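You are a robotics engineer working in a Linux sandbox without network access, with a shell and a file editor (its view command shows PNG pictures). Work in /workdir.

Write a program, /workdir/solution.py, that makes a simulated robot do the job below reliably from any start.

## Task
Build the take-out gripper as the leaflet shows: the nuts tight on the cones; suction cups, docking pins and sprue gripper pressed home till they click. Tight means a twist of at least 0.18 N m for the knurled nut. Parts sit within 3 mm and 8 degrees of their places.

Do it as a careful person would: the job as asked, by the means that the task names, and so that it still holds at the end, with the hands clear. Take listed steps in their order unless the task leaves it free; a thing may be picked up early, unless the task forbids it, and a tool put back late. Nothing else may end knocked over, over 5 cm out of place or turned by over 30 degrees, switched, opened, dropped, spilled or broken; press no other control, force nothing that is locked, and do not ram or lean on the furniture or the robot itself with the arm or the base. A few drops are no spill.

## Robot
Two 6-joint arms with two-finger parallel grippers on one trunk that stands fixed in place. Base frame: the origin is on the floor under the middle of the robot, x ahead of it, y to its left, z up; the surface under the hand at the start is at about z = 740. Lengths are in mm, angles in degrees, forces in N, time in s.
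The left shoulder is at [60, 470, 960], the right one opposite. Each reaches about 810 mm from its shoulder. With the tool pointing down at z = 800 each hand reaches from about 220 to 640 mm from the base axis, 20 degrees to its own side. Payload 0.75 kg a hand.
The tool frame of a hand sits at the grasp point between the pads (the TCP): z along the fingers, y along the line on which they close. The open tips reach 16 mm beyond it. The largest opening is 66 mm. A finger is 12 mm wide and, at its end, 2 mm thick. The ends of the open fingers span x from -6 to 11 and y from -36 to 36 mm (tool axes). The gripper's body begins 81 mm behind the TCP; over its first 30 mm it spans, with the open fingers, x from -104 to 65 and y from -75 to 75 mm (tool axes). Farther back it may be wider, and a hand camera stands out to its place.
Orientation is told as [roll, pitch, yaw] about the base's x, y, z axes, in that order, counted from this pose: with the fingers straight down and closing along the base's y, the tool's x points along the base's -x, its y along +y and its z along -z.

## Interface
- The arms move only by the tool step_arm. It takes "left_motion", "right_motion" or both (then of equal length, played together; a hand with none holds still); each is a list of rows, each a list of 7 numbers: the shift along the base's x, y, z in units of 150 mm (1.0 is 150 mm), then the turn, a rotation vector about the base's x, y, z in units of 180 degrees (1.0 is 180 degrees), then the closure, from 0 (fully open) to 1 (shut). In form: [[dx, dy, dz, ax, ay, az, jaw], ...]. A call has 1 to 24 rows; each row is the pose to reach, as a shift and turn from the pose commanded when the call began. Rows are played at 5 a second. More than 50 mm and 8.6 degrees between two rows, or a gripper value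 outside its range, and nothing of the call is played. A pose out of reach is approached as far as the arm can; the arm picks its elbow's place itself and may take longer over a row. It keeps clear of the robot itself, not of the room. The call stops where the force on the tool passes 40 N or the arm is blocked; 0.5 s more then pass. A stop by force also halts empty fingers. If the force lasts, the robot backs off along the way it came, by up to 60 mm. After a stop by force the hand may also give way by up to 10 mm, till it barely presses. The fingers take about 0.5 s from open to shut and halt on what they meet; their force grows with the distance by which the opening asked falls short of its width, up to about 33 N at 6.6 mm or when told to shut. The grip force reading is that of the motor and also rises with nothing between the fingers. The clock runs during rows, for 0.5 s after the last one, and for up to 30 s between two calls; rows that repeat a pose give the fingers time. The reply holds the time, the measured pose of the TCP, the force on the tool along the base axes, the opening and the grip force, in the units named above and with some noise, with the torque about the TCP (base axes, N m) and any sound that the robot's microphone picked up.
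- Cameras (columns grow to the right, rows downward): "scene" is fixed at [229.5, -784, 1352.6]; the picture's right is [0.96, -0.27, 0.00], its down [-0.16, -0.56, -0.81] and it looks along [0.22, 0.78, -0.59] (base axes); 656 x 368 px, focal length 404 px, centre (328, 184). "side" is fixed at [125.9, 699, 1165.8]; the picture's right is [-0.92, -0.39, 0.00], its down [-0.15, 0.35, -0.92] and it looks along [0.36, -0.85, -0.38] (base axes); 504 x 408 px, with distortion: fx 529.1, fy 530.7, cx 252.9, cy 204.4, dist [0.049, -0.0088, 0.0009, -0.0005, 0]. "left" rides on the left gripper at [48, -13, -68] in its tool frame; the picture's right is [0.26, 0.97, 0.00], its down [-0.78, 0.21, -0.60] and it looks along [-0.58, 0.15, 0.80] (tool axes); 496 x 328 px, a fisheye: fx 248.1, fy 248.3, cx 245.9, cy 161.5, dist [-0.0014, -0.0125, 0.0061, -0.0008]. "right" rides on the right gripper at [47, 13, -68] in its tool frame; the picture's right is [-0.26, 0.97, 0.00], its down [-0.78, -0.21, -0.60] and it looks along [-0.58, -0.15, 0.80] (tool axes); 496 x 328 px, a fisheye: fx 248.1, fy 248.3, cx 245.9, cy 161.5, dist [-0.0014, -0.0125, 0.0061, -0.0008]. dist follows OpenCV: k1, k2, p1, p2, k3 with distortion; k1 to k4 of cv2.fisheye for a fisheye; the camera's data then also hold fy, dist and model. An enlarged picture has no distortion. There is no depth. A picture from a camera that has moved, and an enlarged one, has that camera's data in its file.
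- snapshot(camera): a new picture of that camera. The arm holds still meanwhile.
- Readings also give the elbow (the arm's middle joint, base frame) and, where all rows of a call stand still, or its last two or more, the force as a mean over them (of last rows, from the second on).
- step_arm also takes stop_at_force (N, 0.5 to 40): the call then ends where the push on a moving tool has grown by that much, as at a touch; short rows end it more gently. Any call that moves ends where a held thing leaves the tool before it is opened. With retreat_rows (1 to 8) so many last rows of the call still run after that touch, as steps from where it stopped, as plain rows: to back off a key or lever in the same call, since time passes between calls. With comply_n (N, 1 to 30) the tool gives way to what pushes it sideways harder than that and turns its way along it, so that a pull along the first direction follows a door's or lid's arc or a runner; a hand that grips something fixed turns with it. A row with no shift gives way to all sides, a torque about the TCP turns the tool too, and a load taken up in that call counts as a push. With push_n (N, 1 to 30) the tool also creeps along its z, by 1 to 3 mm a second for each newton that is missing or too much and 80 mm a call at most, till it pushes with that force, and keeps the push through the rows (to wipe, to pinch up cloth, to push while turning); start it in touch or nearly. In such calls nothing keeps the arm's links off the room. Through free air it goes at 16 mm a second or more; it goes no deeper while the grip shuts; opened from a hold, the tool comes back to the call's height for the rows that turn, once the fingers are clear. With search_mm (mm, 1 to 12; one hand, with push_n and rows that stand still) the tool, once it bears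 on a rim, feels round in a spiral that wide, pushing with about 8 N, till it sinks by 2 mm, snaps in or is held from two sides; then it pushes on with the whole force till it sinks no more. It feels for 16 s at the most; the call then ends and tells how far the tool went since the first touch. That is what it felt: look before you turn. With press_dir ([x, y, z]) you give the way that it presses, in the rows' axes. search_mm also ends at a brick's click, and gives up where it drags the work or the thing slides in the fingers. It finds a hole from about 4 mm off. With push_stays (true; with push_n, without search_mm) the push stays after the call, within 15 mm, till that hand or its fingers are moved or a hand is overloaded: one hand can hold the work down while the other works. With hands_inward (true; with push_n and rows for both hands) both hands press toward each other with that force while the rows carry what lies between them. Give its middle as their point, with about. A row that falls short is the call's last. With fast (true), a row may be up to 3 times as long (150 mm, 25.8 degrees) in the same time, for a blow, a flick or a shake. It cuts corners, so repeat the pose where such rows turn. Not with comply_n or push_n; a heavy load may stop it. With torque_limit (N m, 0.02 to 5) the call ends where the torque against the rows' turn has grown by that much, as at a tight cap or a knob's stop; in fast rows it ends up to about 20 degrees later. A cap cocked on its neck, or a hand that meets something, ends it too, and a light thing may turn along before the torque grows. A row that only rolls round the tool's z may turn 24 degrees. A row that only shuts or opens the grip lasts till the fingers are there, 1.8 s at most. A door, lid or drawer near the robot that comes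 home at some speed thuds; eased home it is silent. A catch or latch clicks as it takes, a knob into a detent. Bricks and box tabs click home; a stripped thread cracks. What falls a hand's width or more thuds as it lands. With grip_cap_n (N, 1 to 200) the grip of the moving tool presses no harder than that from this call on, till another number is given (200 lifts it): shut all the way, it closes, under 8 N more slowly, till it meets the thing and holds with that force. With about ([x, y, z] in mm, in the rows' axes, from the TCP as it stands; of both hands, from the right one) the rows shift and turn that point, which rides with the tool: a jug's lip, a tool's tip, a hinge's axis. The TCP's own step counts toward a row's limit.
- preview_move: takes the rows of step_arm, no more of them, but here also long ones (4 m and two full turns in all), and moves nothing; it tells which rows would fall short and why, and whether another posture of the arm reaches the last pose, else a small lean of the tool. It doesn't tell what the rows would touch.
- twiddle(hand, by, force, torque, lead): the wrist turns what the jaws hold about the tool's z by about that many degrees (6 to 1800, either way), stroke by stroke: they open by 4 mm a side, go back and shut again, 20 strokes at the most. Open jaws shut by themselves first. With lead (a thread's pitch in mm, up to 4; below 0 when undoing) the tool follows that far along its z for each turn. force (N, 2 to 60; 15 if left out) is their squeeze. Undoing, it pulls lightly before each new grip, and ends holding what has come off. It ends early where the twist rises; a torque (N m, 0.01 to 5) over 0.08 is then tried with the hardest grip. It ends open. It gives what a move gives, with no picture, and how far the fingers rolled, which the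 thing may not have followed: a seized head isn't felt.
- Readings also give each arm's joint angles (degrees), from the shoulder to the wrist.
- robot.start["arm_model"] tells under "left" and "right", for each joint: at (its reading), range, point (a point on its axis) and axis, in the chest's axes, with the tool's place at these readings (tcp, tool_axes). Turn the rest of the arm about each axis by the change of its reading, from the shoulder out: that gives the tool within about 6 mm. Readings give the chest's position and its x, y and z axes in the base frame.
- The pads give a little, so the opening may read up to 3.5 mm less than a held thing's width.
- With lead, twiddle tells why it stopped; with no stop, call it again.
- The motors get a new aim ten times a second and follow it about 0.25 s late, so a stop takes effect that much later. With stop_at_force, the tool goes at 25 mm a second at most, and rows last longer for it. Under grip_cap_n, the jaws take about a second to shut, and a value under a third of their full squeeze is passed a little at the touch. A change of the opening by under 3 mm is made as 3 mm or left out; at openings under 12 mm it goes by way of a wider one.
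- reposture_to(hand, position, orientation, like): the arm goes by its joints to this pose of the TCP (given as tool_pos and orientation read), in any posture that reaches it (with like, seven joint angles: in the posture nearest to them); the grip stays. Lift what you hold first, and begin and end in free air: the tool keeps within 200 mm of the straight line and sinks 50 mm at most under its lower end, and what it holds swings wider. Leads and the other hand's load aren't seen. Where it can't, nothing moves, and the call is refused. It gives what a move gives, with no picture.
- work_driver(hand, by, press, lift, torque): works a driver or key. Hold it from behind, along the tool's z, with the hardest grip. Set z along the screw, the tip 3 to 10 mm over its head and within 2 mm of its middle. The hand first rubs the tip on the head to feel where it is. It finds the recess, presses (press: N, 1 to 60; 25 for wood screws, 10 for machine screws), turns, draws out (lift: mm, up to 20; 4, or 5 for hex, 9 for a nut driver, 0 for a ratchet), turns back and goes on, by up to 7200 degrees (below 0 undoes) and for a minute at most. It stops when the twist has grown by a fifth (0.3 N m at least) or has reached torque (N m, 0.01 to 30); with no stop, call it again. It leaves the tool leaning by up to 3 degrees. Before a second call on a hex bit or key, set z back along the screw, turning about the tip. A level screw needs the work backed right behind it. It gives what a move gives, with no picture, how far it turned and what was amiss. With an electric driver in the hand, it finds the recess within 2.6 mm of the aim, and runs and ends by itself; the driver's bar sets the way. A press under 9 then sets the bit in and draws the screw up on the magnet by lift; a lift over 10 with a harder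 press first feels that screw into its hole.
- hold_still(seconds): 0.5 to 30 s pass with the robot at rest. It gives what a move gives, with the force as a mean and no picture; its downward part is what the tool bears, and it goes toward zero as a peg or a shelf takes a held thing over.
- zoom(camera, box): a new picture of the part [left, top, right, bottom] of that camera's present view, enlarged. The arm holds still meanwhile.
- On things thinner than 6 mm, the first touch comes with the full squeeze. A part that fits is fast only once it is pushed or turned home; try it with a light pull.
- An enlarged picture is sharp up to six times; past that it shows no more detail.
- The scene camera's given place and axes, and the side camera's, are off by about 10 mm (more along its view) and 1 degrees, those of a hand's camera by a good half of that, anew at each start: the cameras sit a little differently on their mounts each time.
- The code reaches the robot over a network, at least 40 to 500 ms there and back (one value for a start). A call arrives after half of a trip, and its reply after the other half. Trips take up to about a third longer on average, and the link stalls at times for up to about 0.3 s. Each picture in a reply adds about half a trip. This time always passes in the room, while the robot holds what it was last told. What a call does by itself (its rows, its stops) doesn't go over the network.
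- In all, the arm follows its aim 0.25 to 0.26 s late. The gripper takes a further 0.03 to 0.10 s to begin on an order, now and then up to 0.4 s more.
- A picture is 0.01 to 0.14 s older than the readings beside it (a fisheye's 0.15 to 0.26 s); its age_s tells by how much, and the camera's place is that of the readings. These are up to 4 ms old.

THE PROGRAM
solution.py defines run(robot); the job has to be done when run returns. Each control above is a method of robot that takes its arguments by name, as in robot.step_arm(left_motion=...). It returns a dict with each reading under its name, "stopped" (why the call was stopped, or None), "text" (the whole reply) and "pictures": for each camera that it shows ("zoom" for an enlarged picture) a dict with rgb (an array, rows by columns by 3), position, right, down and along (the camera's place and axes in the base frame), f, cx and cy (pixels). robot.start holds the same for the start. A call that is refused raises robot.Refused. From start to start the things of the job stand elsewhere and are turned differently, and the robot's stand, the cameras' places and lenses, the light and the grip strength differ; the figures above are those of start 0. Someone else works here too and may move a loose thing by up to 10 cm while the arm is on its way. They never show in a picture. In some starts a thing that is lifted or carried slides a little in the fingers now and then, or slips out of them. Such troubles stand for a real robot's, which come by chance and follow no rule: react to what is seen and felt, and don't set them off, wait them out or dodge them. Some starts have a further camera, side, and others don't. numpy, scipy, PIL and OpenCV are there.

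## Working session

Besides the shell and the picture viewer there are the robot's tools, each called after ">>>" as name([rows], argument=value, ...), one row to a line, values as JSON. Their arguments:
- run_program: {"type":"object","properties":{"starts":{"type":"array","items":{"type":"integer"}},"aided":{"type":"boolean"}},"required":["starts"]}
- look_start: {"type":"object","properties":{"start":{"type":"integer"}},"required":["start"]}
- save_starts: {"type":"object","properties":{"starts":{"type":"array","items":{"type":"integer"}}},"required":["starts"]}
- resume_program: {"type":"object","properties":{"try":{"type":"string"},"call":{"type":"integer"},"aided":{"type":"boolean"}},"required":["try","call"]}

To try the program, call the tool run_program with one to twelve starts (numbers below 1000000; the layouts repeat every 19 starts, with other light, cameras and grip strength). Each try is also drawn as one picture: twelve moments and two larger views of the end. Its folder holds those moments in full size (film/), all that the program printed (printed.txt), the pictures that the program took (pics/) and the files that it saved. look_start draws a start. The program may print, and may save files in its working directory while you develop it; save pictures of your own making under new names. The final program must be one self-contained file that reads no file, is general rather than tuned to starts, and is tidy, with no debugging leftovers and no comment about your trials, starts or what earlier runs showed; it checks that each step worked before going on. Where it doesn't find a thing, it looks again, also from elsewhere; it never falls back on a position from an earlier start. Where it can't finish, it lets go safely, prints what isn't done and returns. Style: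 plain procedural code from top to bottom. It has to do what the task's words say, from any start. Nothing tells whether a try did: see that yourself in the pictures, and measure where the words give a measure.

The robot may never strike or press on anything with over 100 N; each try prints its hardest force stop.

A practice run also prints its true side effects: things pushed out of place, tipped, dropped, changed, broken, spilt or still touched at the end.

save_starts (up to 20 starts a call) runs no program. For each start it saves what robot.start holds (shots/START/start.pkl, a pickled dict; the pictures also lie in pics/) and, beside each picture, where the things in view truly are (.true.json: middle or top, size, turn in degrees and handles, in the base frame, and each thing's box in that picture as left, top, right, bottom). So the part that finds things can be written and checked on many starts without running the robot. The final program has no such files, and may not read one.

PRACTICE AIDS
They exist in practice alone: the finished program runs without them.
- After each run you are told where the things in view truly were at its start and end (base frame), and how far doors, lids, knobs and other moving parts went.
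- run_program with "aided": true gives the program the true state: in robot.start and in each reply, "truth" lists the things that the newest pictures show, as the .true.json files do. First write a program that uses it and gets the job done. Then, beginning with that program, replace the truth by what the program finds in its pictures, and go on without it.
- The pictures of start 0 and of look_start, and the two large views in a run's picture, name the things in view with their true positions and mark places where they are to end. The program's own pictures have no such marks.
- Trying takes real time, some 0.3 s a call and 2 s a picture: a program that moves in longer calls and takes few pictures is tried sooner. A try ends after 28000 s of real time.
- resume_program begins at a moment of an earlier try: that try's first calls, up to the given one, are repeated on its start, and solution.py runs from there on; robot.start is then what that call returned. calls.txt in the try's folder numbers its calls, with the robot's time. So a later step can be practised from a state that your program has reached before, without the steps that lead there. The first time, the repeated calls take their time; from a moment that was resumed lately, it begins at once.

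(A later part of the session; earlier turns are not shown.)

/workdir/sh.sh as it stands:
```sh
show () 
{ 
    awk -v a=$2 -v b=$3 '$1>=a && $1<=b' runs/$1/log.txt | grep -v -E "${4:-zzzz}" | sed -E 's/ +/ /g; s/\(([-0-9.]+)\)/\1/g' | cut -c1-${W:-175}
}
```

```bash
cd /workdir; . ./sh.sh; n=$(grep "CHECKPOINT sprue" runs/026_start149/log.txt | awk '{print $1}'); W=230; show 026_start149 $n 3000 'creep|steer|plate|entering|push|descend|again|aimed|sunk|shot|confirm|in place' | head -150
```

```text
 862 1619 CHECKPOINT sprue
 862 1619 plan cup [604.6 4.9 740. ] [ 0. -0. 1.] [42. 43.5 46. ] right score -6.2 shift [ -0. -55. 0.] z [ 0.3 0.7 -0.7] False
 863 1630 TRAVEL spare -5.053320771572977 [23.3 2. ]
 868 1652 inspect cup [604.2 4.1 740. ] (([0., 0., 0.]), 0.68, 1.9, 0.97, 0.66, 0.0) ('TRUE', [604.0, 7.0, 753.0], 49.0, 0)
 877 1668 over bore err [ 1.2 -0.8 2.6] F [4.5 3.1 0. ] Tz 0.15 gap 0.0
 881 1672 in bore err [ 2.7 -0.8 1.8] F [3.4 0.2 4.1] Tz 0.17 gap 0.0
 883 1673 pressing err [ 2.5 -2. 0.5] F [ 7.3 3.9 -0.4] Tz 0.0 gap 0.0
 884 1676 slid err [-0.2 -1.2 -2.9] F [ 7.6 4.5 -2.2] Tz -0.09 gap 0.0
 887 1680 search right [604. -52.2 740. ] [('cup', 1)]
 889 1684 new cup [604.2 3.9 753. ] [ 0. -0. 1.] 0.91 ('TRUE', [604.0, 7.0, 753.0], 49.0, 0)
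 889 1684 plan cup [604.2 3.9 740. ] [ 0. -0. 1.] [42. 43.5 46. ] right score -6.5 shift [ -0. -55. 0.] z [ 0.3 0.7 -0.7] False
 892 1698 inspect cup [604. 4.1 740. ] (([0., 0., 0.]), 0.68, 1.9, 0.97, 0.66, 0.0) ('TRUE', [604.0, 7.0, 753.0], 49.0, 0)
 897 1709 over bore err [-0.5 0.3 6. ] F [-5.1 -4.6 3.2] Tz 0.09 gap 0.0
 899 1711 in bore err [1.9 0.4 4.9] F [0. 0.3 4.1] Tz 0.09 gap 0.0
 901 1712 pressing err [ 1.3 -0.7 2.5] F [-3.1 -2. 4. ] Tz 0.05 gap 0.0
 902 1715 slid err [-0.8 -0.5 -2.2] F [ 8.7 4.6 -2. ] Tz 0.01 gap 0.0
 905 1718 search right [603.3 -51.5 740. ] [('cup', 1)]
 907 1722 new cup [604.1 4. 753. ] [-0. -0. 1.] 0.87 ('TRUE', [604.0, 7.0, 753.0], 49.0, 0)
 907 1722 plan cup [604.1 4. 740. ] [-0. -0. 1.] [42. 43.5 46. ] right score -6.6 shift [ -0. -55. 0.] z [ 0.3 0.7 -0.7] False
 910 1736 inspect cup [604. 4.2 740. ] (([-0., 0., 0.]), 0.7, 1.9, 1.0, 0.67, 0.0) ('TRUE', [604.0, 7.0, 753.0], 49.0, 0)
 916 1748 over bore err [0.5 0.2 4.8] F [3. 2. 1.] Tz 0.02 gap 0.0
 918 1750 in bore err [1.4 0.5 4.2] F [-2.4 -3.1 4.5] Tz 0.08 gap 0.0
 920 1751 pressing err [ 1.4 -0.5 2.6] F [-1.8 -1.1 6.1] Tz 0.02 gap 0.0
 921 1754 slid err [-0.4 -1.3 -2.6] F [ 7.3 3.9 -3.3] Tz -0.02 gap 0.0
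 924 1758 search right [603.7 -52.2 740. ] [('cup', 1)]
 926 1761 new cup [604.2 4.3 753. ] [-0. -0. 1.] 0.86 ('TRUE', [604.0, 7.0, 753.0], 49.0, 0)
 926 1761 plan cup [604.2 4.3 740. ] [-0. -0. 1.] [42. 43.5 46. ] right score -6.5 shift [ -0. -55. 0.] z [ 0.3 0.7 -0.7] False
 929 1776 inspect cup [604.1 4.1 740. ] (([-0., 0., 0.]), 0.7, 1.9, 0.99, 0.66, 0.0) ('TRUE', [604.0, 7.0, 753.0], 49.0, 0)
 936 1789 over bore err [0.2 0.3 5.9] F [0.6 0.5 1.8] Tz -0.04 gap 0.0
 939 1792 in bore err [ 3. -1.5 1.4] F [-3.4 -2.8 6.5] Tz 0.13 gap 0.0
 941 1793 pressing err [ 2.9 -4.2 0.4] F [ 5.1 2.9 -0.6] Tz -0.04 gap 0.0
 942 1796 slid err [-0.2 -1. -2.7] F [ 8.6 5.3 -2.3] Tz 0.0 gap 0.0
 945 1799 search right [603.9 -52. 740. ] [('cup', 1)]
 947 1803 new cup [603.9 4.2 753. ] [-0. -0. 1.] 0.87 ('TRUE', [604.0, 7.0, 753.0], 50.0, 0)
 947 1803 plan cup [603.9 4.2 740. ] [-0. -0. 1.] [42. 43.5 46. ] right score -6.7 shift [ -0. -55. 0.] z [ 0.3 0.7 -0.7] False
 950 1818 inspect cup [604.2 3.9 740. ] (([-0., -0., 0.]), 0.7, 1.9, 1.0, 0.7, 0.0) ('TRUE', [604.0, 7.0, 753.0], 50.0, 0)
 960 1836 over bore err [ 0.2 -0.3 5.4] F [-4.1 -3.8 2.6] Tz 0.11 gap 0.0
 962 1838 in bore err [2.4 0.1 4.1] F [1.2 1.4 3.5] Tz 0.17 gap 0.0
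 964 1839 pressing err [ 2.5 -3. 1.1] F [ 6.7 3.4 -0.6] Tz 0.06 gap 0.0
 965 1842 slid err [-0.3 -0.4 -3.2] F [ 6.2 4.2 -3. ] Tz -0.04 gap 0.0
 968 1845 search right [603.9 -51.5 740. ] [('cup', 1)]
 970 1849 new cup [604. 4. 753.] [-0. -0. 1.] 0.7 ('TRUE', [604.0, 7.0, 753.0], 50.0, 0)
 970 1849 plan cup [604. 4. 740.] [-0. -0. 1.] [42. 43.5 46. ] right score -6.7 shift [ -0. -55. 0.] z [ 0.3 0.7 -0.7] False
 973 1865 inspect cup [604.3 3.8 740. ] (([ 0., -0., 0.]), 0.67, 1.8, 0.92, 0.67, 0.0) ('TRUE', [604.0, 7.0, 753.0], 50.0, 0)
 978 1876 over bore err [-0.2 -0.7 5.1] F [-7.3 -5. 2.3] Tz 0.07 gap 0.0
 981 1880 in bore err [ 3.2 -0.2 2.5] F [-1.1 -1.4 4.3] Tz 0.12 gap 0.0
 983 1881 pressing err [ 2.3 -1.4 0.9] F [ 7.8 4.8 -0.8] Tz 0.08 gap 0.0
 984 1884 slid err [ 0.4 0. -3.5] F [ 7.3 4.2 -2.3] Tz -0.05 gap 0.0
 987 1887 search right [604.7 -51.3 740. ] [('cup', 1)]
 989 1891 new cup [604.1 4.2 753. ] [ 0. -0. 1.] 0.87 ('TRUE', [604.0, 7.0, 753.0], 50.0, 0)
 989 1891 plan cup [604.1 4.2 740. ] [ 0. -0. 1.] [42. 43.5 46. ] right score -6.5 shift [ -0. -55. 0.] z [ 0.3 0.7 -0.7] False
 992 1905 inspect cup [604.4 4.3 740. ] (([-0., 0., 0.]), 0.66, 1.9, 1.0, 0.69, 0.0) ('TRUE', [604.0, 7.0, 753.0], 50.0, 0)
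 998 1917 over bore err [ 0.5 -0.3 4.7] F [-1.2 -0.4 3. ] Tz 0.0 gap 0.0
1000 1919 in bore err [ 1.8 -0.6 3.4] F [ 0. -0.3 4.8] Tz 0.17 gap 0.0
1002 1920 pressing err [ 2.1 -1.9 1.8] F [-2.8 -1.9 4.2] Tz 0.07 gap 0.0
1003 1923 slid err [-0.4 0.1 -2.8] F [ 8.1 4.3 -2.4] Tz -0.03 gap 0.0
1006 1926 search right [604.1 -50.7 740. ] [('cup', 1)]
1008 1930 new cup [604.7 4.5 753. ] [-0. -0. 1.] 0.86 ('TRUE', [604.0, 7.0, 753.0], 50.0, 0)
1008 1930 plan cup [604.7 4.5 740. ] [-0. -0. 1.] [42. 43.5 46. ] right score -6.1 shift [ -0. -55. 0.] z [ 0.3 0.7 -0.7] False
1011 1947 inspect cup [604.1 4.2 740. ] (([-0., 0., 0.]), 0.7, 1.9, 1.0, 0.68, 0.0) ('TRUE', [604.0, 7.0, 753.0], 50.0, 0)
1018 1962 over bore err [ 0.8 -0.5 4.7] F [-8. -5.2 2.4] Tz -0.03 gap 0.0
1021 1965 in bore err [ 3.1 -0.5 2.8] F [-0.8 -0.1 4. ] Tz 0.05 gap 0.0
1023 1966 pressing err [ 3.1 -2. 0.5] F [-1.3 -1.2 4.7] Tz 0.0 gap 0.0
1024 1969 slid err [ 0.1 -1.6 -3.3] F [ 7.4 4.4 -3.9] Tz -0.08 gap 0.0
1027 1973 search right [604.2 -52.5 740. ] [('cup', 1)]
1029 1976 new cup [603.8 4.2 753. ] [ 0. -0. 1.] 0.93 ('TRUE', [604.0, 7.0, 753.0], 50.0, 0)
1029 1976 plan cup [603.8 4.2 740. ] [ 0. -0. 1.] [42. 43.5 46. ] right score -6.8 shift [ -0. -55. 0.] z [ 0.3 0.7 -0.7] False
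1032 1992 inspect cup [604. 4.1 740. ] (([0., 0., 0.]), 0.7, 1.9, 0.99, 0.65, 0.0) ('TRUE', [604.0, 7.0, 753.0], 50.0, 0)
1037 2004 over bore err [0.4 0.3 5.4] F [-4.1 -2.9 1.2] Tz 0.05 gap 0.0
1039 2006 in bore err [1.4 0.4 4.4] F [-1.3 0.4 3.6] Tz 0.1 gap 0.0
1041 2007 pressing err [ 0.8 -0.8 2.9] F [-4.6 -2. 5.3] Tz 0.07 gap 0.0
1042 2010 slid err [-0.8 0.5 -2. ] F [ 7.6 3.5 -2. ] Tz 0.0 gap 0.0
1045 2013 search right [603.2 -50.6 740. ] [('cup', 1)]
1047 2017 new cup [604.3 4.3 753. ] [-0. -0. 1.] 0.86 ('TRUE', [604.0, 7.0, 753.0], 50.0, 0)
1047 2017 plan cup [604.3 4.3 740. ] [-0. -0. 1.] [42. 43.5 46. ] right score -6.4 shift [ -0. -55. 0.] z [ 0.3 0.7 -0.7] False
1050 2032 inspect cup [604.1 3.7 740. ] (([0., 0., 0.]), 0.67, 1.8, 0.89, 0.67, 0.0) ('TRUE', [604.0, 7.0, 753.0], 50.0, 0)
1055 2043 over bore err [0.5 0. 5.4] F [-4.2 -2.1 1.1] Tz 0.01 gap 0.0
1058 2047 in bore err [ 3. -0.7 2. ] F [-4.8 -3.9 4.8] Tz 0.09 gap 0.0
1060 2048 pressing err [ 3.3 -2.6 0.1] F [ 7.1 4.6 -0.4] Tz 0.01 gap 0.0
1061 2051 slid err [ 0.2 -1. -3.4] F [ 8.4 4.1 -1.9] Tz -0.01 gap 0.0
1064 2054 search right [604.3 -52.4 740. ] [('cup', 1)]
1066 2058 new cup [604.2 4.2 753. ] [-0. -0. 1.] 0.86 ('TRUE', [604.0, 7.0, 753.0], 50.0, 0)
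1066 2058 plan cup [604.2 4.2 740. ] [-0. -0. 1.] [42. 43.5 46. ] right score -6.5 shift [ -0. -55. 0.] z [ 0.3 0.7 -0.7] False
1069 2073 inspect cup [604. 4. 740.] (([-0., 0., 0.]), 0.69, 1.9, 0.99, 0.66, 0.0) ('TRUE', [604.0, 7.0, 753.0], 50.0, 0)
1076 2086 over bore err [0.4 0.1 5.7] F [-0.5 -0.4 1.3] Tz -0.01 gap 0.0
1079 2089 in bore err [ 3.7 -1.3 2. ] F [-3.1 -1.9 6. ] Tz 0.09 gap 0.0
1081 2091 pressing err [ 2.5 -3.2 1.1] F [12.1 7.6 -2.1] Tz 0.12 gap 0.0
1082 2093 slid err [-0.5 -0.1 -2.4] F [ 7.8 5.1 -2.7] Tz 0.02 gap 0.0
1085 2097 search right [603.5 -51.1 740. ] [('cup', 1)]
1087 2100 new cup [604.1 4.1 753. ] [-0. -0. 1.] 0.84 ('TRUE', [604.0, 7.0, 753.0], 50.0, 0)
1087 2100 plan cup [604.1 4.1 740. ] [-0. -0. 1.] [42. 43.5 46. ] right score -6.6 shift [ -0. -55. 0.] z [ 0.3 0.7 -0.7] False
1090 2115 inspect cup [603.9 4.4 740. ] (([-0., 0., 0.]), 0.7, 1.9, 1.0, 0.71, 0.0) ('TRUE', [604.0, 7.0, 753.0], 50.0, 0)
1096 2127 over bore err [0.5 0.3 4.9] F [-4.5 -3.5 3.3] Tz 0.08 gap 0.0
1099 2130 in bore err [ 3.5 -1.1 2.2] F [-3.7 -3. 5.9] Tz 0.05 gap 0.0
1101 2132 pressing err [ 2.9 -3. 0.7] F [11.7 6.4 -1.6] Tz 0.08 gap 0.0
1102 2135 slid err [ 0.6 -0.1 -3.3] F [ 7.9 3.1 -2.8] Tz -0.06 gap 0.0
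1105 2138 search right [604.4 -50.9 740. ] [('cup', 1)]
1107 2141 new cup [604.1 4.6 753. ] [-0. -0. 1.] 0.83 ('TRUE', [604.0, 7.0, 753.0], 50.0, 0)
1107 2141 plan cup [604.1 4.6 740. ] [-0. -0. 1.] [42. 43.5 46. ] right score -6.6 shift [ -0. -55. 0.] z [ 0.3 0.7 -0.7] False
1110 2159 inspect cup [603.9 4.1 740. ] (([-0., -0., 0.]), 0.67, 1.9, 0.99, 0.66, 0.0) ('TRUE', [604.0, 7.0, 753.0], 50.0, 0)
1117 2174 over bore err [ 0.3 -0.3 4.5] F [-4.5 -3.1 3.7] Tz 0.04 gap 0.0
1120 2178 in bore err [ 3.3 -1.1 2.3] F [-3.9 -2.4 7. ] Tz 0.11 gap 0.0
1122 2179 pressing err [ 3.7 -2.6 0.1] F [1.3 0.2 8.7] Tz 0.07 gap 0.0
1123 2182 slid err [ 0.4 -1.2 -3.5] F [ 8.4 4. -2.1] Tz -0.06 gap 0.0
1126 2185 search right [604.3 -52.2 740. ] [('cup', 1)]
1128 2188 new cup [603.6 3.9 753. ] [-0. -0. 1.] 0.76 ('TRUE', [604.0, 7.0, 753.0], 50.0, 0)
1128 2188 plan cup [603.6 3.9 740. ] [-0. -0. 1.] [42. 43.5 46. ] right score -6.0 shift [ -0. -55. 0.] z [ 0.3 0.7 -0.7] False
1133 2215 inspect cup [604.4 4.4 740. ] (([0., 0., 0.]), 1.0, 1.2, 1.0, 0.91, 0.0) ('TRUE', [604.0, 7.0, 753.0], 50.0, 0)
1135 2218 inspect cup [604.3 4.6 740. ] (([-0., -0., 0.]), 1.0, 1.1, 1.0, 0.9, 0.0) ('TRUE', [604.0, 7.0, 753.0], 50.0, 0)
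1142 2246 over bore err [-0.1 0.2 6.6] F [-4.8 -2.6 2.5] Tz 0.01 gap 0.0
1145 2249 in bore err [2.1 0.4 3.2] F [-4.1 -3.4 6.6] Tz 0.1 gap 0.0
1147 2250 pressing err [ 1.7 -0.1 2.1] F [-3.3 -1.2 3.5] Tz 0.11 gap 0.0
1148 2253 slid err [ 0.5 -2. -3.8] F [ 7.2 5.7 -2.4] Tz -0.04 gap 0.0
1151 2256 search right [604.9 -52.6 740. ] [('cup', 1)]
1153 2260 new cup [603.8 3.9 753. ] [-0. -0. 1.] 0.81 ('TRUE', [604.0, 7.0, 753.0], 50.0, 0)
1153 2260 plan cup [603.8 3.9 740. ] [-0. -0. 1.] [42. 43.5 46. ] right score -6.7 shift [ -0. -55. 0.] z [ 0.3 0.7 -0.7] False
1156 2275 inspect cup [604. 4.2 740. ] (([-0., 0., 0.]), 0.7, 1.9, 1.0, 0.69, 0.0) ('TRUE', [604.0, 7.0, 753.0], 50.0, 0)
1162 2288 over bore err [ 0.4 -0.1 5.1] F [-7.4 -3.2 3.1] Tz 0.0 gap 0.0
1165 2291 in bore err [ 3.4 -1.2 2.8] F [-1.9 -1.4 5.3] Tz 0.09 gap 0.0
1167 2292 pressing err [ 3.5 -2.8 0.5] F [10.8 6.8 -2.3] Tz 0.11 gap 0.0
1168 2295 slid err [ 0.4 -1.3 -3.7] F [ 8.5 4.5 -2.2] Tz -0.1 gap 0.0
1171 2298 search right [604.4 -52.2 740. ] [('cup', 1)]
1173 2302 new cup [603.9 4.6 753. ] [-0. -0. 1.] 0.86 ('TRUE', [604.0, 7.0, 753.0], 50.0, 0)
1173 2302 plan cup [603.9 4.6 740. ] [-0. -0. 1.] [42. 43.5 46. ] right score -6.8 shift [ -0. -55. 0.] z [ 0.3 0.7 -0.7] False
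1176 2319 inspect cup [604.1 4.2 740. ] (([ 0., -0., 0.]), 0.66, 1.8, 0.9, 0.64, 0.0) ('TRUE', [604.0, 7.0, 753.0], 50.0, 0)
1182 2333 over bore err [ 0.2 -0.6 4.1] F [-5.3 -4.1 1.9] Tz 0.08 gap 0.0
1184 2335 in bore err [2.5 0.1 2.6] F [1.4 0.2 2.9] Tz 0.1 gap 0.0
1186 2336 pressing err [ 2.5 -0.8 1.1] F [7.6 5. 5.4] Tz 0.2 gap 0.0
1187 2339 slid err [-0.1 -0.7 -2.9] F [ 7.8 4.3 -2.1] Tz 0.03 gap 0.0
1190 2342 search right [604.1 -51.6 740. ] [('cup', 1)]
1192 2346 new cup [604.2 4.5 753. ] [-0. -0. 1.] 0.9 ('TRUE', [604.0, 7.0, 753.0], 50.0, 0)
1192 2346 plan cup [604.2 4.5 740. ] [-0. -0. 1.] [42. 43.5 46. ] right score -6.6 shift [ -0. -55. 0.] z [ 0.3 0.7 -0.7] False
1195 2362 inspect cup [604.1 4. 740. ] (([-0., -0., 0.]), 0.65, 1.8, 0.9, 0.65, 0.0) ('TRUE', [604.0, 7.0, 753.0], 50.0, 0)
1201 2374 over bore err [ 0.5 -0.7 4.1] F [-6.9 -4.1 3.2] Tz 0.04 gap 0.0
1203 2377 in bore err [2.3 0. 3.2] F [-4.6 -2.6 3.9] Tz 0.09 gap 0.0
1205 2378 pressing err [ 1.9 -0.7 1.6] F [-0.6 -0.7 4.8] Tz 0.04 gap 0.0
1206 2381 slid err [-0.4 -0.8 -2.6] F [ 7.5 5.4 -2.7] Tz -0.03 gap 0.0
1209 2384 search right [603.8 -51.9 740. ] [('cup', 1)]
1211 2388 new cup [604. 4.1 753. ] [-0. -0. 1.] 0.91 ('TRUE', [604.0, 7.0, 753.0], 50.0, 0)
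1211 2388 plan cup [604. 4.1 740. ] [-0. -0. 1.] [42. 43.5 46. ] right score -6.6 shift [ -0. -55. 0.] z [ 0.3 0.7 -0.7] False
1214 2408 inspect cup [604.1 4.3 740. ] (([ 0., -0., 0.]), 0.68, 1.8, 0.93, 0.66, 0.0) ('TRUE', [604.0, 7.0, 753.0], 50.0, 0)
1220 2423 over bore err [-0.4 0.4 5. ] F [-7. -4.5 2.5] Tz -0.01 gap 0.0
1224 2427 in bore err [ 2.2 -0.3 2.6] F [-3.8 -2.3 6.5] Tz 0.07 gap 0.0
1226 2428 pressing err [ 3. -1.4 0.9] F [6.3 4. 4.4] Tz 0.11 gap 0.0
1227 2431 slid err [-0.5 -0. -2.6] F [ 7.9 5.3 -2.7] Tz -0.01 gap 0.0
1230 2434 search right [603.7 -50.9 740. ] [('cup', 1)]
1232 2438 new cup [604.8 5. 753. ] [-0. -0. 1.] 0.89 ('TRUE', [604.0, 7.0, 753.0], 50.0, 0)
1232 2438 plan cup [604.8 5. 740. ] [-0. -0. 1.] [42. 43.5 46. ] right score -6.1 shift [ -0. -55. 0.] z [ 0.3 0.7 -0.7] False
1235 2456 inspect cup [604.2 3.8 740. ] (([ 0., -0., 0.]), 0.65, 1.9, 0.96, 0.64, 0.0) ('TRUE', [604.0, 7.0, 753.0], 50.0, 0)
1241 2470 over bore err [ 0.1 -0.1 4.2] F [-1.8 -0.8 2.3] Tz 0.07 gap 0.0
```

```bash
cd /workdir; ls; wc -l src/*.py; cat build.py; cat sh.sh
```

```text
aims.py
build.py
cups.py
det.pkl
dot.py
ed1.py
ed10.py
ed11.py
ed12.py
ed13.py
ed14.py
ed15.py
ed2.py
ed3.py
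ed4.py
ed5.py
ed5b.py
ed6.py
ed7.py
ed8.py
ed9.py
fr.py
hard.py
hard2.py
hard3.py
hist.py
ih.py
ih2.pkl
ih2.py
ih3.py
ih4.pkl
ih4.py
ih5.py
ins.py
jw.pkl
jw.py
jw2.py
jw3.py
lay.py
lg.sh
lib.py
mont.py
off.py
old
p0.py
path.py
path2.py
pics
rk.py
rk2.py
rows.pkl
runs
seg.sh
sh.sh
shots
shp.py
sim0.py
sim1.py
sim10.py
sim11.py
sim12.py
sim2.py
sim3.py
sim4.py
sim5.py
sim6.py
sim7.py
sim8.py
sim9.py
solution.py
src
start0
sub.py
summ.py
t1.py
t10.py
t11.py
t12.py
t13.py
t14.py
t15.py
t16.py
t17.py
t18.py
t19.py
t2.py
t20.py
t21.py
t22.py
t23.py
t24.py
t25.py
t3.py
t4.py
t5.py
t6.py
t7.py
t8.py
t9.py
v
x.py
   419 src/a.py
   271 src/b.py
   360 src/b2.py
   179 src/c.py
   361 src/d.py
    78 src/dev.py
   576 src/e.py
   136 src/f.py
    20 src/x1.py
    35 src/x2.py
    34 src/x3.py
    13 src/x4.py
    84 src/xlib.py
  2566 total
import sys,zlib,base64,re
parts=[a for a in sys.argv[1:] if not a.endswith('.pkl')]
s=''.join(open(f'/workdir/src/{p}.py').read() for p in parts)
drop='#F' if 'dev' in parts else '#D'
s=''.join(re.sub(r'  #F$','',l) for l in s.splitlines(True) if not l.rstrip().endswith(drop))
for a in sys.argv[1:]:
    if a.endswith('.pkl'): s+='\nBLOB=%r\n'%base64.b64encode(zlib.compress(open(a,'rb').read()))
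open('/workdir/solution.py','w').write(s)
show () 
{ 
    awk -v a=$2 -v b=$3 '$1>=a && $1<=b' runs/$1/log.txt | grep -v -E "${4:-zzzz}" | sed -E 's/ +/ /g; s/\(([-0-9.]+)\)/\1/g' | cut -c1-${W:-175}
}
```

```bash
cd /workdir; cat src/a.py
```

```text
"""Builds the take-out gripper: cones, knurled nuts, sprue gripper, suction cups, docking pins.

Lengths are in mm and angles in radians.  Poses are true poses in the base frame: the arms'
readings are corrected by a model that is fitted to pictures of the base plate as the work goes on.
"""
from types import SimpleNamespace

import cv2
import numpy as np
from scipy.optimize import linear_sum_assignment
from scipy.spatial.transform import Rotation

rad = np.radians
UP = np.array([0.0, 0.0, 1.0])
HANDS = ("left", "right")

# The arms.
SHOULDER = {"left": np.array([60.0, 470.0, 960.0]), "right": np.array([60.0, -470.0, 960.0])}
UPPER_ARM, FOREARM, HAND_LENGTH, ELBOW_BEND = 305.94, 300.0, 199.7, np.arctan2(60, 300)
REACH, UTMOST_REACH = 593.0, 599.0
JOINT_LOW = rad([-170, -95, 15, -150, 12, -168])
JOINT_HIGH = rad([170, 70, 170, 150, 118, 168])
PLAY = rad([0.26, 0.18, 0.40, 0.09, 0.09, 0.28])      # how far friction lets each joint trail its command
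PLAY_SPREAD = rad([0.05, 0.12, 0.08, 0.04, 0.04, 0.06])
DEAD_BAND = rad([0.025, 0.025, 0.03, 0.08, 0.06, 0.15])
STIFFNESS = np.array([90.0, 260.0, 230.0, 25.0, 80.0, 10.0])      # N m per radian
WRIST = np.array([0, 0, 0, 1, 1, 0])      # the joints that swing the tool
FULL_OPENING = 66.0

# Spread of the error model: joint offsets, sag, camera mount (shift, turn), shoulder shift.
ARM_SPREAD = np.r_[[rad(2.5)] * 6, [rad(0.1)] * 2, [6.0] * 3, [rad(0.7)] * 3, [3.0] * 3]

W = SimpleNamespace()       # all that is known about the robot and the work


class Trouble(Exception):
    """A step did not work."""


# ---------------------------------------------------------------- geometry

def unit(v):
    return v / np.maximum(np.linalg.norm(v, axis=-1, keepdims=True), 1e-9)


def norm(v):
    return float(np.linalg.norm(v))


def turn(vector):
    return cv2.Rodrigues(np.asarray(vector, float))[0]


def turn_vector(R):
    return Rotation.from_matrix(R).as_rotvec()


def about_z(a):
    c, s = np.cos(a), np.sin(a)
    return np.array([[c, -s, 0], [s, c, 0], [0, 0, 1.0]])


def about_y(a):
    c, s = np.cos(a), np.sin(a)
    return np.array([[c, 0, s], [0, 1.0, 0], [-s, 0, c]])


def wrap(a, period=2 * np.pi):
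    return (a + period / 2) % period - period / 2


def bearing(hand, p):
    """Compass direction of a point as seen from a shoulder."""
    return np.arctan2(p[1] - SHOULDER[hand][1], p[0] - SHOULDER[hand][0])


def attitude(heading, tilt, flip=0):
    """Tool axes with the fingers leaning by tilt toward heading and closing along a level line."""
    return about_z(heading) @ about_y(np.pi - tilt) @ about_z(np.pi * flip)


# ---------------------------------------------------------------- kinematics

def chain(hand, q):
    """Tool pose, and the axis and a point of every joint."""
    R1 = about_z(q[0])
    R3 = R1 @ about_y(q[1] + q[2])
    R4 = R3 @ about_z(q[3])
    R = R4 @ about_y(q[4]) @ about_z(q[5])
    shoulder = SHOULDER[hand]
    elbow = shoulder + UPPER_ARM * (R1 @ about_y(q[1] + ELBOW_BEND))[:, 2]
    wrist = elbow + FOREARM * R3[:, 2]
    axes = np.array([UP, R1[:, 1], R1[:, 1], R3[:, 2], R4[:, 1], R[:, 2]])
    return wrist + HAND_LENGTH * R[:, 2], R, axes, np.array([shoulder, shoulder, elbow, wrist, wrist, wrist])


def forward(hand, q):
    return chain(hand, q)[:2]


def stretch(hand, p, R):
    """The distance from shoulder to wrist.  This and what follows take single poses or stacks of them."""
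    return np.linalg.norm(p - HAND_LENGTH * R[..., 2] - SHOULDER[hand], axis=-1)


def inverse(hand, p, R):
    x, y, z = (p - HAND_LENGTH * R[..., 2] - SHOULDER[hand]).T
    d = np.minimum(stretch(hand, p, R), UPPER_ARM + FOREARM - 1e-3)
    heading, slope = np.arctan2(y, x), np.arctan2(np.hypot(x, y), z)
    spare = UPPER_ARM ** 2 - FOREARM ** 2
    upper = slope - np.arccos(np.clip((d * d + spare) / (2 * UPPER_ARM * d), -1, 1))
    lower = slope + np.arccos(np.clip((d * d - spare) / (2 * FOREARM * d), -1, 1))
    c, s, cl, sl = np.cos(heading), np.sin(heading), np.cos(lower), np.sin(lower)
    M = np.einsum("ij...,...jk->ik...", [[c * cl, s * cl, -sl], [-s, c, 0 * c], [c * sl, s * sl, cl]], R)
    return np.array([heading, upper - ELBOW_BEND, lower - upper + ELBOW_BEND, np.arctan2(M[1, 2], M[0, 2]),
                     np.arccos(np.clip(M[2, 2], -1, 1)), np.arctan2(M[2, 1], -M[2, 0])]).T


def weight_torques(q):
    """Rough torque of the arm's own weight on shoulder and elbow, N m."""
    q = q.T
    upper, lower = q[1] + ELBOW_BEND, q[1] + q[2]
    hand = np.sin(lower) * np.cos(q[4]) + np.cos(lower) * np.sin(q[4]) * np.cos(q[3])
    elbow = 4.3 * np.sin(lower) + 0.9 * hand
    return np.array([6.9 * np.sin(upper) + elbow, elbow]).T


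def joint_errors(hand, q):
    model = W.arm[hand].model
    error = model[:6] + 0 * q
    error[..., 1:3] += model[6:8] * weight_torques(q)
    return error


def joints_for(hand, p, R):
    """The readings at which the tool truly has this pose."""
    q = inverse(hand, p - W.arm[hand].model[14:17], R)
    return q - joint_errors(hand, q)


def reachable(hand, p, R, reach=REACH):
    q = joints_for(hand, p, R)
    return (stretch(hand, p - W.arm[hand].model[14:17], R) < reach) & ((q > JOINT_LOW) & (q < JOINT_HIGH)).all(-1)


def true_pose(hand, q=None):
    q = W.arm[hand].q if q is None else q
    p, R = forward(hand, q + joint_errors(hand, q))
    return p + W.arm[hand].model[14:17], R


def true_camera(hand, q):
    arm = W.arm[hand]
    p, R = true_pose(hand, q)
    return p + R @ (arm.mount_p + arm.model[8:11]), R @ turn(arm.model[11:14]) @ arm.mount_R


# ---------------------------------------------------------------- moving

def call(control, **arguments):
    try:
        return getattr(W.robot, control)(**arguments)
    except W.robot.Refused as refusal:
        raise Trouble(f"{control} was refused: {refusal}")


def read_pose(reply, hand):
    R = Rotation.from_euler("xyz", reply[hand + "_orientation"], degrees=True).as_matrix()
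    return np.array(reply[hand + "_tool_pos"], float), R @ np.diag([-1.0, 1.0, -1.0])


def note_reply(reply):
    W.reply = reply
    for hand in HANDS:
        arm = W.arm[hand]
        arm.q = inverse(hand, *read_pose(reply, hand))
        arm.gap = reply[hand + "_finger_gap"]
        if arm.held:
            p, R = true_pose(hand)
            arm.held.foot, arm.held.R = p + R @ arm.grip.foot, R @ arm.grip.R
    W.clicked = W.clicked or any(line.startswith("heard") and "snap" in line for line in reply.get("text", "").split("\n"))


def rows_along(hand, commands, fast):
    """Poses along a line of joint commands, close enough together to be rows."""
    poses = []
    for q0, q1 in zip(commands, commands[1:]):
        for n in range(1, 200):
            part = [forward(hand, q0 + (q1 - q0) * k / n) for k in range(n + 1)]
            if all(norm(a[0] - b[0]) < 46 and np.trace(a[1] @ b[1].T) > 1 + 2 * np.cos(rad(24 if fast else 8.3))
                   for a, b in zip(part, part[1:])):
                break
        poses += part[1:]
    return poses


def play_poses(hand, poses, origin, **options):
    arm = W.arm[hand]
    rows = [[float(x) for x in (*((p - origin[0]) / 150), *(turn_vector(R @ origin[1].T) / np.pi), arm.jaw)]
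            for p, R in poses]
    note_reply(call("step_arm", **{hand + "_motion": rows}, **{name: value for name, value in options.items() if value}))
    return W.reply


def lead(arm, q, way):
    """By how much the commands must exceed these readings, against the arm's weight and, on its way, against friction."""
    shoulder, elbow = weight_torques(q)
    sag = rad([0, -0.1 - 0.13 * shoulder, 0.08 - 0.16 * elbow, 0, 0, 0])
    return sag + way * (arm.play + rad([0, 0.065 * shoulder, 0, 0, 0, 0]))


def pose_variance(shift, angle):
    return np.diag([shift] * 3 + [rad(angle)] * 3) ** 2


def learn_friction(hand, before, way):
    """A Kalman filter for the pose that the arm is really commanded to and for each joint's play."""
    arm = W.arm[hand]
    arm.doubt[:6, :6] += pose_variance(0.1, 0.03)
    moved = (way != 0) & (np.abs(arm.q - before) > rad(0.1))
    if not moved.any():
        return
    p, R, axes, pivots = chain(hand, arm.command)
    by_pose = np.linalg.inv(np.vstack([np.cross(axes, p - pivots).T, (axes @ R).T]))[moved]
    H = np.hstack([by_pose, np.diag(way)[moved]])
    surprise = (arm.command - arm.q - lead(arm, arm.q, way))[moved]
    noise = by_pose @ pose_variance(0.7, 0.15) @ by_pose.T + rad(0.12) ** 2 * np.eye(len(H))
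    spread = H @ arm.doubt @ H.T + noise
    spread += noise * max(surprise @ np.linalg.solve(spread, surprise) / (3 * len(H)) - 1, 0)
    gain = arm.doubt @ H.T @ np.linalg.inv(spread)
    change = gain @ surprise
    arm.command = inverse(hand, p - change[:3], R @ turn(-change[3:6]))
    arm.play = np.clip(arm.play + change[6:], 0, PLAY + 4 * PLAY_SPREAD)
    arm.doubt -= gain @ H @ arm.doubt


def assume_command(arm, command, shift, angle):
    """Take the arm's command to be this one, give or take so many mm and degrees."""
    arm.command, arm.push = command, 0.0
    arm.doubt[:6], arm.doubt[:, :6] = 0.0, 0.0
    arm.doubt[:6, :6] = pose_variance(shift, angle)


def resync(arm):
    """After a stop the commanded pose is roughly the measured one."""
    assume_command(arm, arm.q.copy(), 5.0, 1.0)


def give_under_push(hand, q):
    """How far the joints give for each newton with which the tool pushes straight down."""
    p, _, axes, pivots = chain(hand, q)
    return -np.cross(axes, p - pivots)[:, 2] / 1000 / STIFFNESS


def play_commands(hand, commands, rest, **options):
    """Send the joints' commands along a line, and hold the last for so many rows more."""
    arm = W.arm[hand]
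    poses = rows_along(hand, [arm.command] + commands, options.get("fast"))
    poses += poses[-1:] * rest
    origin = forward(hand, arm.command)
    for first in range(0, len(poses), 24):
        reply = play_poses(hand, poses[first:first + 24], origin, **options)
        if reply["stopped"] or "out of reach" in reply["text"]:
            resync(arm)
            raise Trouble(f"the {hand} hand was stopped: {reply['stopped'] or 'out of reach'}")
        origin = poses[first:first + 24][-1]
    arm.command = commands[-1]


def drive(hand, path, rest=0, free=True, push=0.0, **options):
    """Take the joints' readings along a path, leading each joint by its friction and by a downward push."""
    arm = W.arm[hand]
    before, q, way, commands = arm.q, arm.q, np.zeros(6), []
    plain = arm.command - arm.push * give_under_push(hand, arm.q)
    for target, force in zip(path, np.linspace(arm.push, push, len(path) + 1)[1:]):
        moving = np.abs(target - q) > DEAD_BAND
        way, q = np.where(moving, np.sign(target - q), way), np.where(moving, target, q)
        plain = np.where(moving, q + lead(arm, q, way), plain)
        commands.append(plain + force * give_under_push(hand, q))
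    play_commands(hand, commands, rest, **options)
    arm.push = push
    DRIVES.append((W.robot.n, hand, before, np.array(commands), path[-1], arm.q, way, free, push, np.r_[arm.play, np.diag(arm.doubt)], rest, bool(arm.held)))  #D
    if free:
        learn_friction(hand, before, way)


def straight(hand, p, R, step=25.0):
    """Joint readings along the straight line from where the tool is to a pose."""
    p0, R0 = true_pose(hand)
    swing = turn_vector(R @ R0.T)
    n = int(max(norm(p - p0) / step, norm(swing) / rad(6))) + 1
    return [joints_for(hand, p0 + (p - p0) * k / n, turn(swing * k / n) @ R0) for k in range(1, n + 1)]


def glide(hand, p, R, step=25.0, **options):
    drive(hand, straight(hand, p, R, step), **options)


def tool_point(hand, point):
    p, R = true_pose(hand)
    return p + R @ point


def levers(hand, point):
    """How a point of the tool moves with each joint."""
    q = W.arm[hand].q
    p, R, axes, pivots = chain(hand, q + joint_errors(hand, q))
    return np.cross(axes, p + R @ point - pivots).T


def fine_step(hand, point, shift):
    """Turns of shoulder and wrist that shift a point of the tool; friction holds the other joints still."""
    J = levers(hand, point) * (0, 1, 0, 1, 1, 0)
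    return np.linalg.solve(J.T @ J + 100 * np.eye(6), J.T @ shift)


def nudge(hand, point, shift, push=0.0):
    """Shift a point of the tool a little, and add to its downward push; the shoulder never turns back."""
    arm, step = W.arm[hand], fine_step(hand, point, shift)
    step[1] = max(step[1], 0.0)
    play_commands(hand, [arm.command + step + push * give_under_push(hand, arm.q)], 2 if push else 1)


def take_up_slack(hand):
    """Bring the shoulder's command to where the joint is just about to sink."""
    arm = W.arm[hand]
    slack = (arm.q + lead(arm, arm.q, 1) - arm.command)[1]
    if slack > rad(0.25):
        play_commands(hand, [arm.command + (0, slack - rad(0.1), 0, 0, 0, 0)], 0)


def creep(hand, point, goal, stride=4.0, force=5.0):
    """Lower a point of the tool to a goal step by step; False if something holds it up with about this force."""
    if tool_point(hand, point)[2] > goal[2] + 0.7:
        take_up_slack(hand)
    behind = -1.5
    for _ in range(25):
        miss = goal - tool_point(hand, point)
        if miss[2] > -0.7:
            break
        drop = min(-miss[2] + 0.3, stride)
        nudge(hand, point, np.r_[0.7 * miss[:2], -drop])
        sunk = goal[2] - miss[2] - tool_point(hand, point)[2]
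        log('      creep', miss, '%.1f' % sunk, np.degrees(W.arm[hand].command - W.arm[hand].q) * 10)  #D
        behind = 0.0 if sunk > 0.6 * drop else behind + drop - sunk
        if behind * 1000 * STIFFNESS[1] / levers(hand, point)[2, 1] ** 2 > force:
            return False
    return True


def steer(hand, point, goal, tolerance):
    """Turn the wrist till a point of the tool is over a goal; it sticks and jumps, so this may take a few tries."""
    for _ in range(6):
        miss = goal - tool_point(hand, point)
        log('      steer', miss)  #D
        if norm(miss[:2]) < tolerance or miss[2] > -1.0:
            return
        nudge(hand, point, miss * (0.8, 0.8, 0))


def stir(hand, point, goal, radius, drop):
    """Swing a point of the tool once round a small circle about a goal while its command sinks."""
    miss = goal - tool_point(hand, point)
    centre = W.arm[hand].command + fine_step(hand, point, np.r_[0.7 * miss[:2], -drop])
    ring = [centre + WRIST * fine_step(hand, point, shift) for shift in circle(0 * UP, radius, 8)[0]]
    play_commands(hand, ring + ring[:1] + [centre], 1)


def relax(hand):
    """Command the joints to where they are, so that the tool presses on nothing."""
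    arm = W.arm[hand]
    arm.push = 0.0
    play_commands(hand, [arm.q + lead(arm, arm.q, 0)], 1)


def order_opening(hand, opening):
    """The fingers go to this opening during the next move."""
    W.arm[hand].jaw = float(np.clip(1 - opening / FULL_OPENING, 0, 1))


def set_opening(hand, opening):
    order_opening(hand, opening)
    pose = forward(hand, W.arm[hand].command)
    if play_poses(hand, [pose] * 3, pose)["stopped"]:
        resync(W.arm[hand])


def take_over(hand):
    """Give the arm a known command, the one that holds it where it is."""
    arm = W.arm[hand]
    command = arm.q + lead(arm, arm.q, 0)
    p, R = forward(hand, command)
    angles = Rotation.from_matrix(R @ np.diag([-1.0, 1.0, -1.0])).as_euler("xyz", degrees=True)
    try:
        note_reply(call("reposture_to", hand=hand, position=p.tolist(), orientation=angles.tolist(),
                        like=W.reply[hand + "_joint angles"]))
    except Trouble:
        log('   TAKE OVER', format_exc()[-200:])  #D
        return
    if W.reply["stopped"]:
        resync(arm)
    else:
        assume_command(arm, command, 0.5, 0.1)


def begin(robot):
    W.robot, W.arm, W.sightings, W.parts, W.places, W.clicked = robot, {}, [], [], list_places(), False
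    W.last_seen, W.vain_searches, W.balks = {}, 0, []
    W.plate, W.leaflet = np.array([455.0, 0.0, PLATE_Z, 0.0]), np.array([800.0, 0.0, 0.0])
    for hand in HANDS:
        p, R = read_pose(robot.start, hand)
        picture = robot.start["pictures"][hand]
        W.arm[hand] = SimpleNamespace(model=np.zeros(len(ARM_SPREAD)), jaw=0.0, held=None, grip=None, at_place=None,
                                      failures=0, play=PLAY, doubt=np.diag(np.r_[np.zeros(6), PLAY_SPREAD ** 2]),
                                      mount_p=R.T @ (picture["position"] - p), mount_R=R.T @ picture_axes(picture))
    note_reply(robot.start)
    for hand in HANDS:
        resync(W.arm[hand])
        take_over(hand)
```

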